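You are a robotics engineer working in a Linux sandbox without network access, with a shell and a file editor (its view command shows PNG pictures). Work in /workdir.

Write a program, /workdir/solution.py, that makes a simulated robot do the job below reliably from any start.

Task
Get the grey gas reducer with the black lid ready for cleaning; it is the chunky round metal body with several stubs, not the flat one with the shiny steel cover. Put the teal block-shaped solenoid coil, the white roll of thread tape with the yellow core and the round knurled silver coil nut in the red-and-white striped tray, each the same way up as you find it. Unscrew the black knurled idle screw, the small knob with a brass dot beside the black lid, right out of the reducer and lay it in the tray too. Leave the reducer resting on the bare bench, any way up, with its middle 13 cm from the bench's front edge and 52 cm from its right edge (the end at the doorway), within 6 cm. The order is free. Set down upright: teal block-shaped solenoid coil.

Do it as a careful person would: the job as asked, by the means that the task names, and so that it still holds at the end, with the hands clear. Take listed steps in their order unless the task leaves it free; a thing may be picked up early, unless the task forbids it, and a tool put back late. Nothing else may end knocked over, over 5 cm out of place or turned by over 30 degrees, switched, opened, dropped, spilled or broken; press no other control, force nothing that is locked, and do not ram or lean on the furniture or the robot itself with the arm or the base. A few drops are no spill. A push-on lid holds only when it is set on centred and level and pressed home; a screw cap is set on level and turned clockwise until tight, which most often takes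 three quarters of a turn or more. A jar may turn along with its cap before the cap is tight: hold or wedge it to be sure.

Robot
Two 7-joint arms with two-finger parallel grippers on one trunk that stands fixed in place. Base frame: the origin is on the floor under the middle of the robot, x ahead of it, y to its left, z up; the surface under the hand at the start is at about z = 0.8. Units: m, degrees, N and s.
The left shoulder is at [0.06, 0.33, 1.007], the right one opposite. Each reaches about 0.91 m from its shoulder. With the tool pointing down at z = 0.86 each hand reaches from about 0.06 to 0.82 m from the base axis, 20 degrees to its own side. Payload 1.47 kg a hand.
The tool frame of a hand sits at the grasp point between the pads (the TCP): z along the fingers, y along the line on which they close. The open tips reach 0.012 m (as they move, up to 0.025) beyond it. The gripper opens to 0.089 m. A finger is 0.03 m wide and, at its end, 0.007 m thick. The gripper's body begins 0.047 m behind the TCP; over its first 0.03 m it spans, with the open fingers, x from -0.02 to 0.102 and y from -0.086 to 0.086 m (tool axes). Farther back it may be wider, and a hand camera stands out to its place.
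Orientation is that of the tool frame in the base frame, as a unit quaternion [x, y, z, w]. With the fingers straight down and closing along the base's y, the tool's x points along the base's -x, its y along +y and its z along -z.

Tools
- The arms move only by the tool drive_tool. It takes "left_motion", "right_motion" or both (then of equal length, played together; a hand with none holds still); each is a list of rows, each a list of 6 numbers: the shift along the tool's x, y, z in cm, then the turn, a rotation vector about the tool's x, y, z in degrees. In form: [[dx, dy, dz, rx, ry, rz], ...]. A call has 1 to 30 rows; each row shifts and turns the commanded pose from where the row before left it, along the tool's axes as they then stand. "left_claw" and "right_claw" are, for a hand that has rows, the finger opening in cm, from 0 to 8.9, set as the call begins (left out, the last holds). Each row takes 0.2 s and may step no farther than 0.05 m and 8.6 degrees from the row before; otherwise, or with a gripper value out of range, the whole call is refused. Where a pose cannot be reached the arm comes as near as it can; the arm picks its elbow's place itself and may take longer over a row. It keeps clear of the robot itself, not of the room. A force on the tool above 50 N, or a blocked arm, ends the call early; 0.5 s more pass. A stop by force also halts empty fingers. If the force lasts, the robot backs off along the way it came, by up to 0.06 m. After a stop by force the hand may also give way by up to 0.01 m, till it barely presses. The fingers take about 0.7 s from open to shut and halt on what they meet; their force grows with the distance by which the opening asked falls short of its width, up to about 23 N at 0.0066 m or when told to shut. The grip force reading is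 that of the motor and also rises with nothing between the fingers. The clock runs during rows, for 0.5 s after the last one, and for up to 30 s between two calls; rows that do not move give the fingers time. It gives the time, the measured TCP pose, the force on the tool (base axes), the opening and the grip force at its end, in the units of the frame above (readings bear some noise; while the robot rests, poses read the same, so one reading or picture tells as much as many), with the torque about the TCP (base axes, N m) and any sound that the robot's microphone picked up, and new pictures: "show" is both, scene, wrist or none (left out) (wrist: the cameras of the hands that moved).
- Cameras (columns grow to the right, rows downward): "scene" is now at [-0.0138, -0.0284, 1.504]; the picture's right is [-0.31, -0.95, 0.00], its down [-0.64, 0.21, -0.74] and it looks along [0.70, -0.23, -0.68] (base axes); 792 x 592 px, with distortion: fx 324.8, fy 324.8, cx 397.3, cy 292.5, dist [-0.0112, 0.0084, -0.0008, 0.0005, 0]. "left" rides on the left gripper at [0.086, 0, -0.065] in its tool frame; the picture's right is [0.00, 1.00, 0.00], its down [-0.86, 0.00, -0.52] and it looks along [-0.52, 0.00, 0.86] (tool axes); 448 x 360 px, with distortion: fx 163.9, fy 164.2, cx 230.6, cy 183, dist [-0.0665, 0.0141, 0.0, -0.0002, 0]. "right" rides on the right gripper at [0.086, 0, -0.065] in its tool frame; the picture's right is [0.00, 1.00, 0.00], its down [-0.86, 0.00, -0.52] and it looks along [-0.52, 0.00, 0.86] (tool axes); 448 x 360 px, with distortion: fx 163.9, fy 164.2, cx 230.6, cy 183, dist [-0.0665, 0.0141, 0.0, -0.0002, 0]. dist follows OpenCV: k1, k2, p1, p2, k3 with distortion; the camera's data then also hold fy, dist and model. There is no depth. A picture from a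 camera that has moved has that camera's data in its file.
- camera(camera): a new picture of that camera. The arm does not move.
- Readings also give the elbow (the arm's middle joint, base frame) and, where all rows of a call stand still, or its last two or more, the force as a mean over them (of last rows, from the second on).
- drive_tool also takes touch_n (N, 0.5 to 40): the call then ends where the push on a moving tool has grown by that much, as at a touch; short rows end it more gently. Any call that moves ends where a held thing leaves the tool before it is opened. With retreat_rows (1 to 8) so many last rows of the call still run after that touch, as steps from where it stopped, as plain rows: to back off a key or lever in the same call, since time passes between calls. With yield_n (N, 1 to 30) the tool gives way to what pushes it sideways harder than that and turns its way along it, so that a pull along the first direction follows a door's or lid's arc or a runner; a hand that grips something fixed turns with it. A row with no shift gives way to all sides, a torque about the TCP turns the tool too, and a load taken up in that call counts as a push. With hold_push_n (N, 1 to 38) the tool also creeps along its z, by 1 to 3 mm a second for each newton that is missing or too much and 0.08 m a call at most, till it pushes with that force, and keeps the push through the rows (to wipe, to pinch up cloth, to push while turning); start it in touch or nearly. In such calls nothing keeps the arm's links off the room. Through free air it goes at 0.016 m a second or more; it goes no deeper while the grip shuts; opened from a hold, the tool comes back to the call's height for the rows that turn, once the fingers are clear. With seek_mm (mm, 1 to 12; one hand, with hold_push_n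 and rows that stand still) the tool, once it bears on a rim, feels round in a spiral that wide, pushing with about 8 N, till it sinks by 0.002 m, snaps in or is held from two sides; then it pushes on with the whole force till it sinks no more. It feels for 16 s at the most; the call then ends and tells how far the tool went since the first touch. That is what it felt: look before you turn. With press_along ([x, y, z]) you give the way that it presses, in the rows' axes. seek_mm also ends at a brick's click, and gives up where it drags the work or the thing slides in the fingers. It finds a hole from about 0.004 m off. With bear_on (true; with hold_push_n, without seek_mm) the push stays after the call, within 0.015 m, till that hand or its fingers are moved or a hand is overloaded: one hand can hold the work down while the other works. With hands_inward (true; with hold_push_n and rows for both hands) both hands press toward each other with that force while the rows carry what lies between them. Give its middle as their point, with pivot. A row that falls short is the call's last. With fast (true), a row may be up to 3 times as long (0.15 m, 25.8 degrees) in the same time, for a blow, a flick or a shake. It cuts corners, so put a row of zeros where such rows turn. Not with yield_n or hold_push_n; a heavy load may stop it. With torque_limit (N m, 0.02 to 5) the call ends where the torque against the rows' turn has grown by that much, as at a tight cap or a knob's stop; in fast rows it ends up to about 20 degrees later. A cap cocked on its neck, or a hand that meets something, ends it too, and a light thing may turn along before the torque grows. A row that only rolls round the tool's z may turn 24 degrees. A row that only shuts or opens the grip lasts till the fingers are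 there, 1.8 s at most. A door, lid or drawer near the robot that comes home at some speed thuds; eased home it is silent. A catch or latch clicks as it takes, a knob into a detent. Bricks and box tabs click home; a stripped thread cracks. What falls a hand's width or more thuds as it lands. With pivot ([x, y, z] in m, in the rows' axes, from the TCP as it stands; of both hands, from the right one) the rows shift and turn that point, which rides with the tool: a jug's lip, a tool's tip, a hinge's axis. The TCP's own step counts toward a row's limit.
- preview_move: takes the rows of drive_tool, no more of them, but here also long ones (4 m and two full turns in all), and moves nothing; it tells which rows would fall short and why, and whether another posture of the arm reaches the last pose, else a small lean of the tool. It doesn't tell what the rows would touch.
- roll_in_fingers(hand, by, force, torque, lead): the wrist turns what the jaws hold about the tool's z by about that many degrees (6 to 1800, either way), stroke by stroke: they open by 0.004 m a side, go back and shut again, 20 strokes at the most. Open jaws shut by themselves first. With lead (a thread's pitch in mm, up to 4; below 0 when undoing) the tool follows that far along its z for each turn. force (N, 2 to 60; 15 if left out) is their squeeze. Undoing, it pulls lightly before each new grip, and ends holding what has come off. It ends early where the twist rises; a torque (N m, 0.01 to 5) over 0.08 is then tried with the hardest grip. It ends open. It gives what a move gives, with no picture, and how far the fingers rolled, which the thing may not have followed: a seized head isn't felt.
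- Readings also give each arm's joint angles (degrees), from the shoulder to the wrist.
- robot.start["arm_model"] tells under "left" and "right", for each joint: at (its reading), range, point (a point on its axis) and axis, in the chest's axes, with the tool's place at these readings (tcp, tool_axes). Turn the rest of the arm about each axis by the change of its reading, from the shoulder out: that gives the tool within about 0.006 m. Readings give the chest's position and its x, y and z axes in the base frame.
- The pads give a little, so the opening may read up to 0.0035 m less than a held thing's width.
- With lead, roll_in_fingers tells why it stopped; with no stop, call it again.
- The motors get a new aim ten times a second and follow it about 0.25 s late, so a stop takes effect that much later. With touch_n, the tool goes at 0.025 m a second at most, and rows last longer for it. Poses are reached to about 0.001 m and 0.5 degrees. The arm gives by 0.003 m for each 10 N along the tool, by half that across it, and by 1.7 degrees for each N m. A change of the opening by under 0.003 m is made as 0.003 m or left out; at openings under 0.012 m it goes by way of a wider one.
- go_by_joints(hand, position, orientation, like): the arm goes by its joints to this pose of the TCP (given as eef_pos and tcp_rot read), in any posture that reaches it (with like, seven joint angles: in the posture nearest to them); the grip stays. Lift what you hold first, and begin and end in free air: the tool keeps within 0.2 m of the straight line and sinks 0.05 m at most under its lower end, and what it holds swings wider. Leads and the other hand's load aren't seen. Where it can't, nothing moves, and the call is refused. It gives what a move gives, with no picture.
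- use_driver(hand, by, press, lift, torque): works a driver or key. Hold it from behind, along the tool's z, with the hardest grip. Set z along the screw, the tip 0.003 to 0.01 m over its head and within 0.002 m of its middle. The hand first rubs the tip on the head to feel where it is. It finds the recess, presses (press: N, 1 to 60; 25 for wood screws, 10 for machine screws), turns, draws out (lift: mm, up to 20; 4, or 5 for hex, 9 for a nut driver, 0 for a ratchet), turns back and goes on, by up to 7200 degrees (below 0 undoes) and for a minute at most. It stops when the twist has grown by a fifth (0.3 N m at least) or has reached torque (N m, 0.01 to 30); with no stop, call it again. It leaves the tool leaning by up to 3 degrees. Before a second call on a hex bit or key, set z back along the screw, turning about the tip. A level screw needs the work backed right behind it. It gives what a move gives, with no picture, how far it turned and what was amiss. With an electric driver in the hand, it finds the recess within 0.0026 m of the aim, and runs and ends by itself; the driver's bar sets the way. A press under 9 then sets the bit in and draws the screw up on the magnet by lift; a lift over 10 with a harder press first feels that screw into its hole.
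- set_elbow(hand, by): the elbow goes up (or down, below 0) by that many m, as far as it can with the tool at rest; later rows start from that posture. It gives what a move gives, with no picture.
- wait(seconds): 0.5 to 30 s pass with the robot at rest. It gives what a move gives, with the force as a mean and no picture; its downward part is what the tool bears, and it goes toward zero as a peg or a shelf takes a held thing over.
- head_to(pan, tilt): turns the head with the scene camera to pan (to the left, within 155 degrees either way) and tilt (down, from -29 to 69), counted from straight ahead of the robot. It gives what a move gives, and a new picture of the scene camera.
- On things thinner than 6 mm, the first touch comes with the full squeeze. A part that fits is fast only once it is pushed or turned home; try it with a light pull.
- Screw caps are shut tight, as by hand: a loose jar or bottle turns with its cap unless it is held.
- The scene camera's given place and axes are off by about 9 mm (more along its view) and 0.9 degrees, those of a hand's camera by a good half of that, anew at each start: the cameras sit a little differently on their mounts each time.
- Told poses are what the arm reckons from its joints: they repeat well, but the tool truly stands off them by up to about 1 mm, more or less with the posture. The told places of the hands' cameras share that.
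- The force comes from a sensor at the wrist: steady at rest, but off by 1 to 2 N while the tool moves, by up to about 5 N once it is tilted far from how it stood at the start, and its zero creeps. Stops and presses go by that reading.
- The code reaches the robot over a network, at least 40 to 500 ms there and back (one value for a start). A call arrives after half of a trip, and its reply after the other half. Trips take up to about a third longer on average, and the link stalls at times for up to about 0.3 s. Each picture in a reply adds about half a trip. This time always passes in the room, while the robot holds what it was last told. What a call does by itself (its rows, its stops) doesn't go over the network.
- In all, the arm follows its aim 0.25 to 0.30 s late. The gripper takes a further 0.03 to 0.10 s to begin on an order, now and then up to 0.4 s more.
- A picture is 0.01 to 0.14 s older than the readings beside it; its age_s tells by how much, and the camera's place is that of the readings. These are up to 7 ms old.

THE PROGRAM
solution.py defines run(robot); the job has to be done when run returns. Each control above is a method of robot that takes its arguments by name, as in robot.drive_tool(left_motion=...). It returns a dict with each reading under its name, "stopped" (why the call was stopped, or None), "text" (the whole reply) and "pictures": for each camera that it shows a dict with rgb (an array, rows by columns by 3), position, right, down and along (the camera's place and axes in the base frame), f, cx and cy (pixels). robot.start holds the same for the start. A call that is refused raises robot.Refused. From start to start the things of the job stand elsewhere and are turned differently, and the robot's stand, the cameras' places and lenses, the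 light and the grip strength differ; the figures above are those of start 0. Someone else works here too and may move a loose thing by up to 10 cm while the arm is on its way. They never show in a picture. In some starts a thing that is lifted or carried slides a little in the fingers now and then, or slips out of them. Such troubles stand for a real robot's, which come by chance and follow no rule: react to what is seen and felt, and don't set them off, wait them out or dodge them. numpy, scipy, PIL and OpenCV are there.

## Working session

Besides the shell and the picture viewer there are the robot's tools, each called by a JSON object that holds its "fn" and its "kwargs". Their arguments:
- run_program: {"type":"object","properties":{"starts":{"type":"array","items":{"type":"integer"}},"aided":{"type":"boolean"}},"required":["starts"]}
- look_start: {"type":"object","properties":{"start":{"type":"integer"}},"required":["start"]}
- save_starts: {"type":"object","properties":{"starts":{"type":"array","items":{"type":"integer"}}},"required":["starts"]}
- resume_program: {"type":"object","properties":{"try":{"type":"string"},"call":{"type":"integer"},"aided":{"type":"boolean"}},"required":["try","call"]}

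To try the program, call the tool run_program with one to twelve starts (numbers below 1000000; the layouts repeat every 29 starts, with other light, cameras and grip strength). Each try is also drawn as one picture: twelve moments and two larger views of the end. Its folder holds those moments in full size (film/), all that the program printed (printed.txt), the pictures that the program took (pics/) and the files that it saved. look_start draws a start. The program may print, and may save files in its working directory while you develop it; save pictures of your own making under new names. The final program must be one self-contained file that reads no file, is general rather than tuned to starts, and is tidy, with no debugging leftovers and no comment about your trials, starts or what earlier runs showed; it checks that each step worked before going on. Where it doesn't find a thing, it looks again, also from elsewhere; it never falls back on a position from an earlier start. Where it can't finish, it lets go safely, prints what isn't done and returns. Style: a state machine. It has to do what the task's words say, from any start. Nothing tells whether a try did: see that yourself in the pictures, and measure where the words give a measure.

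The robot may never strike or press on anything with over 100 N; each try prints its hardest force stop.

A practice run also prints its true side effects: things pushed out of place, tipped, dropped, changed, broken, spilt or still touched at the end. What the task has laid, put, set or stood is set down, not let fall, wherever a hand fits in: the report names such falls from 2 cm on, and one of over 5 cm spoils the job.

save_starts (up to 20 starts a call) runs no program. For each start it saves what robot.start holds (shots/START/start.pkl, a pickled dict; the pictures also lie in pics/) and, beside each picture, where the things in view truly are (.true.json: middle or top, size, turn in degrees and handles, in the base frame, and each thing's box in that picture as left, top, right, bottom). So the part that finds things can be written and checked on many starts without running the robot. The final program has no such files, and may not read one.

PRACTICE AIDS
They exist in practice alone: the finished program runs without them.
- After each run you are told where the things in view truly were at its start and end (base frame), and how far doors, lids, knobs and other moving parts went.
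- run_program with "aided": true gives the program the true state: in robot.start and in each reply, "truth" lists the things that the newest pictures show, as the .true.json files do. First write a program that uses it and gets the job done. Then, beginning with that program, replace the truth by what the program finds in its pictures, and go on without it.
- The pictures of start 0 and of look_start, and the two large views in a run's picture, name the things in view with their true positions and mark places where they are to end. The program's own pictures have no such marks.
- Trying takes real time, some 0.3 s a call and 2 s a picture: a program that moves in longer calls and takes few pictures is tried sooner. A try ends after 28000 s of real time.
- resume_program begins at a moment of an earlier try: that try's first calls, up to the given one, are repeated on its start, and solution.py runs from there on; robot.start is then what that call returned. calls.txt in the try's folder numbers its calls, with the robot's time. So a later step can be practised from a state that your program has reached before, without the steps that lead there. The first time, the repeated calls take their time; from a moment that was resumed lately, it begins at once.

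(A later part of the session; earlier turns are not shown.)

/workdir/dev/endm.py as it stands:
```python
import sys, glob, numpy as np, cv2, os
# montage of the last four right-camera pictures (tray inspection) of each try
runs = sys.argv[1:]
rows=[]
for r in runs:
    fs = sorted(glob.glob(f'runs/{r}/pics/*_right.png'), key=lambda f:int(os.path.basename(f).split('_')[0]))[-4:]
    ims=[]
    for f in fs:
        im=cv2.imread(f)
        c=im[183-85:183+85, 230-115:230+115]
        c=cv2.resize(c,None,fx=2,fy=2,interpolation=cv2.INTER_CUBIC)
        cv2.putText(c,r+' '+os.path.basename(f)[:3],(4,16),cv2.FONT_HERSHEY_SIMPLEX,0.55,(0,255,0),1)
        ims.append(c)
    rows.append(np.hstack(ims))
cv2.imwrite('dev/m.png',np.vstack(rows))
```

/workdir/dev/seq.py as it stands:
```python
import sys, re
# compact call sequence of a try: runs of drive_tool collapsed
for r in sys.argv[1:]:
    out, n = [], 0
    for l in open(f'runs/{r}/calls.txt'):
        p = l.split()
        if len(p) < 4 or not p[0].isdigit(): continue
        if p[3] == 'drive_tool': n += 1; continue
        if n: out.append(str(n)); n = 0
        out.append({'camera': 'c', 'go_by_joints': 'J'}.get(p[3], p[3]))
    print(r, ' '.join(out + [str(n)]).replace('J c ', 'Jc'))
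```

```bash
cd /workdir && sed -n 420,830p solution.py
```

```text
        """A straight move through free air."""
        self.arrive(between(self.pose, goal, step, turn, yaw), opening)

    def arrive(self, poses, opening=None, slack=0.008):
        stopped = self.play(poses, opening)
        distance, angle = gap(self.pose, poses[-1])
        if stopped or distance > slack or angle > 4:
            raise Setback(stopped or f"the {self.name} hand fell short of its aim")

    def feel(self, goal, force=2.5):
        """Creeps toward the goal; returns whether something was touched on the way."""
        return bool(self.play(between(self.pose, goal, 0.003, 2.0), touch_n=force))

    def grip(self, opening):
        self.rows([STILL] * 5, opening)
        return self.opening

    def within_reach(self, pose):
        """The pose, drawn in toward the shoulder as far as it takes to reach it."""
        inward = -level(azimuth_of(pose.p - self.shoulder))
        drawn = (shifted(pose, distance * inward) for distance in np.arange(0.0, 0.3, 0.04))
        return next((near for near in drawn if self.posture(near) is not None), pose)

    def route(self, goal, obstacles, shape):
        """The lowest way to the goal that the arm can follow with room to spare round the hand."""
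        here, joints = self.pose, self.posture(goal, needed=True)
        if joints is None:
            raise NoWay(f"the {self.name} hand cannot reach its aim")
        yaw = self.winding(goal, joints) - self.winding(here, self.joints)
        wanted = min(0.035, obstacles.clearance(shape, [here, goal]) - 0.002)
        ways = []
        for rise in (None, 0.0, 0.04, 0.08, 0.13, 0.19):
            if rise is None:
                way = between(here, goal, 0.035, 7.0, yaw)
            else:
                height = max(here.p[2], goal.p[2]) + rise
                leave, reach = (self.within_reach(at_height(pose, height)) for pose in (here, goal))
                way = (between(here, leave, 0.03, 7.0) + [leave] + between(leave, reach, 0.035, 7.0, yaw)
                       + [reach] + between(reach, goal, 0.03, 7.0))
            ways.append((obstacles.clearance(shape, way), way))
            if ways[-1][0] >= wanted and self.follows(way[1::2], self.joints) is not None:
                return way
        for room, way in sorted(ways, key=lambda option: -option[0]):
            if room > 0.004 and self.follows(way[1::2], self.joints) is not None:
                return way
        raise NoWay(f"the {self.name} hand has no free way to its aim")

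    def travel(self, goal, obstacles, opening=None, load=None):
        """Goes to a pose in free air, round the things that are known; load is the surface of a held thing."""
        shape = hand_shape(max(self.opening, opening or 0.0))
        if load is not None:
            return self.arrive(self.route(goal, obstacles, np.vstack([shape, as_spheres(load)])))
        if self.is_wound():
            self.unwind(obstacles)
        try:
            way = self.route(goal, obstacles, shape)
        except NoWay:
            if self.posture(goal, needed=True) is None:
                raise
            self.unwind(obstacles)
            way = self.route(goal, obstacles, shape)
        return self.arrive(way, opening)

    def jump(self, goal):
        """Goes by the joints from one pose high above the bench to another, ending with the elbow up."""
        joints = self.posture(goal)
        if joints is None:
            raise NoWay(f"the {self.name} hand cannot reach its aim")
        stopped = self.link.call("go_by_joints", hand=self.name, position=goal.p.tolist(), like=joints.tolist(),
                                 orientation=Rotation.from_matrix(goal.R).as_quat().tolist())["stopped"]
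        if stopped:
            raise Setback(stopped)

    def is_wound(self):
        """Whether the shoulder has wound itself toward its limits, or the wrist has flipped over."""
        joints = self.joints
        return abs(joints[[0, 2, 4]]).max() > 100 or joints[5] < -10

    def unwind(self, obstacles):
        """Takes the empty hand up and back, and from there to the ready posture."""
        try:
            way = self.route(self.ready, obstacles, hand_shape(self.opening))
        except NoWay:
            way = between(self.pose, self.within_reach(at_height(self.pose, self.ready.p[2])), 0.03, 7.0)
        self.play(way)
        if self.pose.p[2] < self.ready.p[2] - 0.06:
            raise Setback(f"the {self.name} hand did not get clear of the bench")
        self.jump(self.ready)

    def park(self, obstacles):
        if gap(self.pose, self.rest)[0] > 0.02:
            self.travel(self.rest, obstacles)


# ---------------------------------------------------------------- pictures

def hand_outline(opening):
    """The corners of the convex pieces of the gripper that its own camera sees, in the tool frame."""
    half, tip = min(opening, WIDE_OPEN) / 2, fingertip(min(opening, WIDE_OPEN))
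    pieces = []
    for side in (-1, 1):
        for corners in (((half - 0.001, tip + 0.001), (half + 0.009, tip + 0.001), (half - 0.002, tip - 0.045),
                         (half + 0.016, tip - 0.045)),
                        ((half - 0.002, tip - 0.039), (half + 0.019, tip - 0.039), (0.008, -0.066),
                         (half + 0.036, -0.066))):
            pieces.append(np.array([(x, side * y, z) for x in (-0.017, 0.017) for y, z in corners]))
    return pieces + [np.array(list(itertools.product((-0.037, 0.037), (-0.07, 0.07), (-0.048, -0.075))))]


class View:
    """A picture with the camera that took it; hidden lists convex things (as points) that block its sight."""

    def __init__(self, picture, hidden, error=None):
        self.rgb = np.ascontiguousarray(picture["rgb"], np.uint8)
        self.K = np.array([[picture["f"], 0, picture["cx"]],
                           [0, picture.get("fy", picture["f"]), picture["cy"]], [0, 0, 1]], float)
        self.dist = np.array(picture.get("dist", np.zeros(5)), float)
        u, _, vt = np.linalg.svd(np.column_stack([picture["right"], picture["down"], picture["along"]]))
        self.told = Pose(np.array(picture["position"], float), u @ vt)
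        red, green, blue = np.moveaxis(cv2.GaussianBlur(np.float32(self.rgb), (0, 0), 0.6) + 8, -1, 0)
        self.tones = np.log(np.dstack([(red + green + blue) / 3, (red + green) / (2 * blue), red / green]))
        self.hidden = hidden
        self.correct(np.zeros(6) if error is None else error)

    def correct(self, error):
        """Applies the camera's mounting error: a shift and a rotation vector in its own axes."""
        self.p, self.R = compose(self.told, Pose(error[:3], Rotation.from_rotvec(error[3:]).as_matrix()))
        self.free = np.zeros(self.rgb.shape[:2], np.float32)
        self.free[2:-2, 2:-2] = 1
        for points in self.hidden:
            cv2.fillConvexPoly(self.free, cv2.convexHull(self.project(points).astype(np.int32)), 0)

    def sample(self, points):
        """The tones (light, yellow, red) at a table of points, and whether each of them is in sight."""
        pixels = np.float32(self.project(points))
        return (cv2.remap(self.tones, pixels, None, cv2.INTER_LINEAR),
                cv2.remap(self.free, pixels, None, cv2.INTER_LINEAR))

    def project(self, points):
        q = (points - self.p) @ self.R
        depth = np.maximum(q[..., 2], 1e-3)
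        x, y = np.clip(q[..., 0] / depth, -3, 3), np.clip(q[..., 1] / depth, -3, 3)
        k1, k2, p1, p2 = self.dist[:4]
        r2 = x * x + y * y
        gain = 1 + k1 * r2 + k2 * r2 * r2
        u = x * gain + 2 * p1 * x * y + p2 * (r2 + 2 * x * x)
        v = y * gain + p1 * (r2 + 2 * y * y) + 2 * p2 * x * y
        return np.stack([u * self.K[0, 0] + self.K[0, 2], v * self.K[1, 1] + self.K[1, 2]], -1)

    def directions(self, pixels):
        """The lines of sight through these pixels, in the camera's axes."""
        flat = cv2.undistortPointsIter(np.asarray(pixels, float).reshape(-1, 1, 2), self.K, self.dist, None, None,
                                       (cv2.TERM_CRITERIA_COUNT, 20, 0)).reshape(-1, 2)
        return np.column_stack([flat, np.ones(len(flat))])


def matched_directions(views):
    """For each pair of views, the lines of sight to the details that both show."""
    sift, details = cv2.SIFT_create(1200, contrastThreshold=0.012), []
    for view in views:
        grey = cv2.cvtColor(view.rgb, cv2.COLOR_RGB2GRAY)
        grey = np.uint8(255 * np.clip(grey / np.percentile(grey, 99.5), 0, 1) ** 0.6)
        points, descriptors = sift.detectAndCompute(grey, cv2.erode(np.uint8(view.free), np.ones((21, 21))))
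        if len(points) >= 10:
            pixels = np.array([point.pt for point in points]) - 0.25  # SIFT's places are a quarter pixel off
            details.append((view.told, view.directions(pixels), descriptors))
    for (a, rays_a, of_a), (b, rays_b, of_b) in itertools.combinations(details, 2):
        pairs = np.array([(best.queryIdx, best.trainIdx) for best, second in cv2.BFMatcher().knnMatch(of_a, of_b, 2)
                          if best.distance < 0.72 * second.distance])
        if len(pairs) and np.linalg.norm(a.p - b.p) > 0.02:
            yield a, b, rays_a[pairs[:, 0]], rays_b[pairs[:, 1]]


def mounting_error(views):
    """How a hand's camera really sits: the correction that makes the lines of sight to common details meet."""
    matches, scale = list(matched_directions(views)), np.repeat([0.005, 0.01], 3)

    def misses(x):
        mount = Pose(x[:3] * scale[0], Rotation.from_rotvec(x[3:] * scale[3]).as_matrix())
        pixels = [0.3 * x]
        for a, b, rays_a, rays_b in matches:
            a, b = compose(a, mount), compose(b, mount)
            normal_a, normal_b = np.cross(b.p - a.p, rays_a @ a.R.T), np.cross(b.p - a.p, rays_b @ b.R.T)
            slope = np.hypot(*(np.linalg.norm((n @ c.R)[:, :2], axis=1) for n, c in ((normal_b, a), (normal_a, b))))
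            pixels.append((normal_a * (rays_b @ b.R.T)).sum(1) / slope * views[0].K[0, 0])
        return np.concatenate(pixels)

    x = np.zeros(6)
    for tolerance in (2.0, 0.6, 0.3):
        x = least_squares(misses, x, loss="cauchy", f_scale=tolerance).x
    if (abs(misses(x)) < 0.7).sum() < 100:
        raise Setback("too few details were seen twice to calibrate the camera")
    return x * scale


# ---------------------------------------------------------------- matching edges

# A thing is known by its edges. Each sample of an edge has a point, the direction out of its face, the face's normal,
# the change of tones to expect (as weights), and whether it only shows where the face is on the thing's outline.
Edges = namedtuple("Edges", "points outward facing contrast outline")
LIGHT, YELLOW, RED, LIGHT_OR_DARK = np.eye(4)


def edge_samples(points, outward, facing, contrast, outline):
    count = len(points)
    vectors = (np.broadcast_to(vector, (count, np.shape(vector)[-1])) for vector in (outward, facing, contrast))
    return Edges(np.asarray(points) / 1000, *vectors, np.full(count, outline))


def circle(centre, facing, radius, contrast, count=20, outline=False):
    """The edge of a round face; sizes in mm."""
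    axes, angles = frame(facing, Y if abs(facing[0]) > 0.9 else X), np.arange(count) * 2 * np.pi / count
    outward = np.outer(np.cos(angles), axes[:, 0]) + np.outer(np.sin(angles), axes[:, 1])
    return edge_samples(np.array(centre) + radius * outward, outward, facing, contrast, outline)


def line(start, end, outward, facing, contrast, count, outline=False):
    return edge_samples(np.linspace(start, end, count), outward, facing, contrast, outline)


def rectangle(centre, u, v, contrast, count, outline=False):
    """The edge of the face that spans centre ± u ± v; sizes in mm."""
    centre, facing = np.array(centre, float), unit(np.cross(u, v))
    return joined(*(line(centre + out - 0.8 * along, centre + out + 0.8 * along, unit(out), facing, contrast, count,
                         outline) for out, along in ((u, v), (-u, v), (v, u), (-v, u))))


def joined(*edges):
    return Edges(*(np.concatenate(column) for column in zip(*edges)))


def silhouette(top, foot):
    """The outline of an upright thing, from the edges of its top and of its underside."""
    return joined(top, foot._replace(outward=foot.facing, facing=foot.outward))


def response(change, contrast):
    """How well a change of tones across an edge answers to the expected contrast, from -1 to 1."""
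    return np.tanh((change * contrast[..., :3]).sum(-1) + abs(change[..., 0]) * contrast[..., 3])


def evidence(edges, poses, views, spread=0.0):
    """For each pose, how many samples of the edges show in the views, and how many are in sight."""
    turns = np.array([pose.R.T for pose in poses])
    points = edges.points @ turns + np.array([pose.p for pose in poses])[:, None]
    outward, facing = edges.outward @ turns, edges.facing @ turns
    shown = in_sight = 0.0
    for view in views:
        distance = np.linalg.norm(view.p - points, axis=-1, keepdims=True)
        toward = (view.p - points) / distance
        frontal, sideways = (facing * toward).sum(-1, keepdims=True), (outward * toward).sum(-1, keepdims=True)
        across = (frontal * outward - sideways * facing) / np.hypot(frontal, sideways)
        reach = across * np.maximum(spread, 1.2 * distance / view.K[0, 0])
        (inside, free_inside), (outside, free_outside) = view.sample(points - reach), view.sample(points + reach)
        weight = np.where(edges.outline[:, None], np.clip(0.5 - 8 * sideways, 0, 1) * np.clip(0.5 + 8 * frontal, 0, 1),
                          np.clip(3 * frontal - 0.3, 0, 1))[..., 0] * free_inside * free_outside
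        shown = shown + (weight * response(inside - outside, edges.contrast)).sum(1)
        in_sight = in_sight + weight.sum(1)
    return shown, in_sight


def agreement(edges, poses, views, spread=0.0, doubt=0.1):
    """For each pose, how well the edges show in the views: 1 for all of them clearly, 0 for chance. Doubt marks down
    the poses of which little is in sight."""
    shown, in_sight = evidence(edges, poses, views, spread)
    return shown / (in_sight + doubt * len(edges.points))


def refine(edges, pose, views, freedom, spread=0.0):
    """Climbs to the best agreement nearby. freedom names what may change: x, y, z, and a, b, c for turns about them."""
    size = np.sqrt(((edges.points - edges.points.mean(0)) ** 2).sum(1).mean())
    pivot = edges.points.mean(0)
    axes = np.eye(6)[["xyzabc".index(letter) for letter in freedom]]
    pairs = [a + sign * b for a, b in itertools.combinations(axes, 2) for sign in (-1, 1)]
    moves = np.vstack([axes, *pairs])
    moves = np.vstack([np.zeros(6), moves, -moves])
    step = max(spread, 0.001)
    for _ in range(60):
        turned = Rotation.from_rotvec(moves[:, 3:] * step / size).as_matrix() @ pose.R
        poses = [Pose(pose.p + step * move[:3] + (pose.R - R) @ pivot, R) for move, R in zip(moves, turned)]
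        scores = agreement(edges, poses, views, spread)
        best = int(np.argmax(scores))
        pose = poses[best]
        if best == 0:
            step /= 2
            if step < max(spread / 3, 0.00012):
                break
    return pose, float(scores[best])


def scan(edges, views, low, high, height, spread, count=10):
    """The best few places between the corners low and high for edges that lie flat at this height."""
    cell = 0.7 * spread
    margin = int(abs(edges.points[:, :2]).max() / cell) + 3
    xs, ys = (np.arange(a - margin * cell, b + margin * cell, cell) for a, b in zip(low, high))
    grid = np.stack([*np.meshgrid(xs, ys, indexing="ij"), np.full((len(xs), len(ys)), height)], -1)
    samples = [view.sample(grid) for view in views]
    seen = sum(free for _, free in samples)
    tones = sum(tones * free[..., None] for tones, free in samples) / np.maximum(seen, 1e-3)[..., None]
    tones[seen < 0.9] = np.nan

    def window(offset):
        i, j = margin + np.round(offset[:2] / cell).astype(int)
        return tones[i:i + len(xs) - 2 * margin, j:j + len(ys) - 2 * margin]

    score = sum(np.nan_to_num(response(window(point - spread * out) - window(point + spread * out), contrast))
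                for point, out, contrast in zip(edges.points, edges.outward, np.float32(edges.contrast)))
    peaks = np.argwhere((score == ndimage.maximum_filter(score, 7)) & (score > 0.15 * len(edges.points)))
    peaks = peaks[np.argsort(-score[tuple(peaks.T)])[:count]] + margin
    return [np.array([xs[i], ys[j], height]) for i, j in peaks]


# ---------------------------------------------------------------- finding the things

# A look of a thing: its edges; a mark on it, and the flat blob as which the mark shows from above; how roughly
# (m) the blob is looked for; the attitudes that the thing may lie in and the step (degrees) in which they are turned;
# what a fit may change; the least agreement that counts as seen.
Look = namedtuple("Look", "edges mark blob spread attitudes step freedom least")
UPRIGHT = [np.eye(3)]


def blob(radius, contrast):
    return circle((0, 0, 0), Z, radius, contrast)


def dark_cylinder(radius, half):
    return silhouette(*(circle(half * end, end, radius, -3 * LIGHT, 24, outline=True) for end in (Z, -Z)))


def rim(centre, facing, radius, contrast, count):
    """The edge of a cylinder's end, from whichever side it is on the outline."""
    edge = circle(centre, facing, radius, contrast, count, outline=True)
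    return silhouette(edge, edge)


def flanks(start, end, radius, facing, contrast, count):
    """The long edges of a cylinder round the x axis, as seen from the facing side."""
    return joined(*(line(start * X + radius * side, end * X + radius * side, side, facing, contrast, count)
                    for side in (np.cross(facing, X), np.cross(X, facing))))


def tape_look():
    edges = joined(circle(8 * Z, Z, 18.5, 3 * YELLOW, 32), circle(8 * Z, Z, 13.3, -2 * LIGHT, 12),
                   circle(8 * Z, Z, 28, 2 * LIGHT, 24, outline=True))
    return Look(edges, 0.008 * Z, blob(18, 3 * YELLOW), 0.004, UPRIGHT + [turn_about(X, 35)], 30, "xyzab", 0.5)


def coil_looks():
    """Upright with all its details, or tipped over and known by its box alone."""
    x, y, z = 19.4 * X, 17.6 * Y, 18.6 * Z
    faces = [rectangle(sign * centre, sign * u, v, -3 * RED, 4, outline=True)
             for centre, u, v in ((z, x, y), (x, y, z), (y, z, x)) for sign in (-1, 1)]
    terminals = [line(root + side * half, root + side * half + 7 * X, side * unit(half), sign * facing,
                      2 * (LIGHT + YELLOW + RED), 3)
                 for root in np.array([(22.5, -8, 10), (22.5, 8, 10)]) for facing, half in ((Y, 1.5 * Z), (Z, 3.1 * Y))
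                 for side in (-1, 1) for sign in (-1, 1)]
    bores = [circle(19.8 * end, end, 5.3, -2 * LIGHT, 16) for end in (Z, -Z)]
    edges = joined(circle(20 * Z, Z, 12, 3 * RED, 24), *bores, *faces, *terminals)
    tipped = [turn_about(X, 90), turn_about(Y, 69)]
    return [Look(edges, 0.02 * Z, blob(12, 3 * RED), 0.003, UPRIGHT, 10, "xyzabc", 0.42),
            Look(joined(*faces), np.zeros(3), blob(21, -2 * RED), 0.006, tipped, 15, "xyzabc", 0.45)]


def nut_looks():
    """Light on a dark ground, where the middle circle speaks against a spanner's ring, or dark in the tray."""
    top = 6.5 * Z
    hole = circle(top, Z, 3.7, -3 * LIGHT)
    light = joined(hole, circle(top, Z, 7.2, 1.5 * LIGHT, 10), circle(top, Z, 11, 3 * LIGHT, 24))
    dark = joined(hole, dark_cylinder(11, 6.5))
    return [Look(light, top / 1000, light, 0.002, UPRIGHT, 360, "xyz", 0.5),
            Look(dark, top / 1000, joined(hole, blob(12, -3 * LIGHT)), 0.002, UPRIGHT, 360, "xyz", 0.45)]


def screw_looks():
    """Lying, or standing on its knob, which may be lighter or darker than the ground."""
    knob, brass, shaft = 3 * (LIGHT_OR_DARK - YELLOW), 3 * YELLOW + 0.5 * LIGHT, blob(4, 4 * YELLOW)
    ends = joined(rim(-7 * X, -X, 9.3, knob, 12), rim(7 * X, X, 9.3, knob, 12), rim(25 * X, X, 4, brass, 10))
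    lying = joined(ends, flanks(-6, 6, 9.8, Z, knob, 5), flanks(13, 24, 4.3, Z, brass, 8))
    on_end = joined(ends, *(flanks(13, 24, 4.3, side, brass, 12) for side in (Y, Z, -Y, -Z)))
    return [Look(lying, 0.0183 * X, shaft, 0.003, UPRIGHT, 15, "xyzc", 0.48),
            Look(on_end, 0.0183 * X, shaft, 0.003, [turn_about(Y, -90)], 360, "xyz", 0.48)]


def tray_look():
    edges = silhouette(rectangle(21 * Z, 99 * X, 55.6 * Y, 1.5 * (LIGHT + RED), 24, outline=True),
                       rectangle(0 * Z, -96 * X, 53 * Y, 1.5 * (LIGHT + RED), 24, outline=True))
    return Look(edges, 0.01 * Z, blob(80, LIGHT), 0.032, UPRIGHT, 10, "xyzc", 0.46)


def reducer_look():
    plug = np.array([71.5, -61.4, 20.8])
    bores = [joined(circle(centre, Z, inner, -2 * LIGHT, 12), circle(centre, Z, outer, 2 * LIGHT, 12, outline=True))
             for centre, inner, outer in (((41.1, -22.1, 93.9), 3.8, 8.0), ((-32.3, -22.3, 94.9), 3.4, 7.7),
                                          ((3.8, -21.5, 68.0), 7.9, 14.4))]
    bolts = [circle(centre, -Y, 3.7, 2 * LIGHT, 6)
             for centre in ((75.6, -54.4, -18.4), (40.4, -53.9, 44.9), (-31.9, -54.0, 45.6))]
    edges = joined(*bores, *bolts, circle(plug, -Y, 8, 2 * YELLOW + LIGHT))
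    rolled = [turn_about(Y, roll) @ REDUCER_STANCE.R for roll in range(-32, 33, 4)]  # a pin may stand on something
    return Look(edges, plug / 1000, blob(7, 2 * YELLOW + LIGHT), 0.003, rolled, 3, "xyzabc", 0.43)


LOOKS = {"tray": [tray_look()], "reducer": [reducer_look()], "tape": [tape_look()], "coil": coil_looks(),
         "nut": nut_looks(), "screw": screw_looks()}
KNOB, TRAY = dark_cylinder(9.0, 6.5), LOOKS["tray"][0].edges
BENCH_END = line(0 * X, 300 * X, -Y, Z, -LIGHT, 40)


def settled(name, pose):
    """The pose without a slight lean that is only noise, and not sunk into the bench."""
    if tilt_of(pose.R) < 12:
        yaw = azimuth_of(pose.R[:, 0])
```

```bash
cd /workdir && cp solution.py old/final_065.py && python3 dev/endm.py 065_start134 065_start135 065_start136 065_start137 && cp dev/m.png dev/m1.png && python3 dev/endm.py 065_start138 065_start139 065_start140 065_start141 && cp dev/m.png dev/m2.png && python3 dev/endm.py 065_start142 065_start143 065_start144 065_start145 && cp dev/m.png dev/m3.png; for s in $(seq 134 145); do echo "== $s: $(cat runs/065_start$s/printed.txt | tail -5)"; done; python3 dev/seq.py 065_start134 065_start141 065_start143 065_start142 065_start144 | cut -c1-1500
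```

```text
== 134: 
== 135: 
== 136: 
== 137: 
== 138: 
== 139: 
== 140: 
== 141: 
== 142: 
== 143: 
== 144: 
== 145: 
065_start134 J JcJcJcJcJcJcJcJcJcJc2 c 1 c 4 c 3 c 2 c 1 c 7 c 1 c 1 c 1 c 1 c 1 c 7 c 2 c 1 c 6 c 3 c 1 c 1 c 4 c 3 c 2 c 1 c 1 c 2 c 177 c 1 c 1 c 2 c 36 c 3 c 1 c 1 c 1 c 1 c 17 c 1 c 1 J 2 c 1 c 2 c 1 c 1 c 1 c 1
065_start141 J JcJcJcJcJcJcJcJcJcJc1 c 1 c 7 c 1 c 1 c 1 c 1 c 1 c 4 c 3 c 1 c 1 c 4 c 3 c 1 c 1 c 4 c 3 c 2 c 1 c 1 c 2 c 177 c 1 c 1 c 2 c 36 c 3 c 1 c 1 c 1 c 1 c 15 c 1 J 1 c 1 c 1 c 1 c 1 c 1 c 11 c 1 c 1 J 2 c 1 c 2 c 1 J 1 c 1 c 1 c 1
065_start143 J JcJcJcJcJcJcJcJcJcJc1 c 1 c 4 c 3 c 1 c 1 c 7 c 1 c 1 c 1 c 2 c 1 c 4 c 3 c 1 c 1 c 7 c 1 c 1 c 1 c 1 c 1 c 4 c 3 c 2 c 1 c 1 c 2 c 177 c 1 c 1 c 2 c 35 c 3 c 1 c 1 c 1 c 1 c 14 c 1 J 1 c 1 c 1 c 1 c 1 c 1 c 16 c 1 J 2 c 1 c 1 c 1 c 1 c 2 c 1 c 1 c 1 c 1
065_start142 J JcJcJcJcJcJcJcJcJcJc1 c 1 c 5 c 3 c 2 c 1 c 4 c 3 c 1 c 1 c 4 c 3 c 2 c 1 c 1 c 2 c 177 c 1 c 1 c 2 c 35 c 3 c 1 c 1 c 1 c 1 c 17 c 1 c 1 J 2 c 1 c 1 c 1 c 1 c 2 c 1 c 1 c 1 c 1
065_start144 J JcJcJcJcJcJcJcJcJcJc2 c 1 c 4 c 3 c 2 c 1 c 4 c 3 c 1 c 1 c 4 c 3 c 2 c 1 c 1 c 2 c 177 c 1 c 1 c 2 c 35 c 3 c 1 c 1 c 1 c 1 c 18 c 1 c 1 J 1 c 1 c 2 c 1 c 1 c 1 c 1
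```

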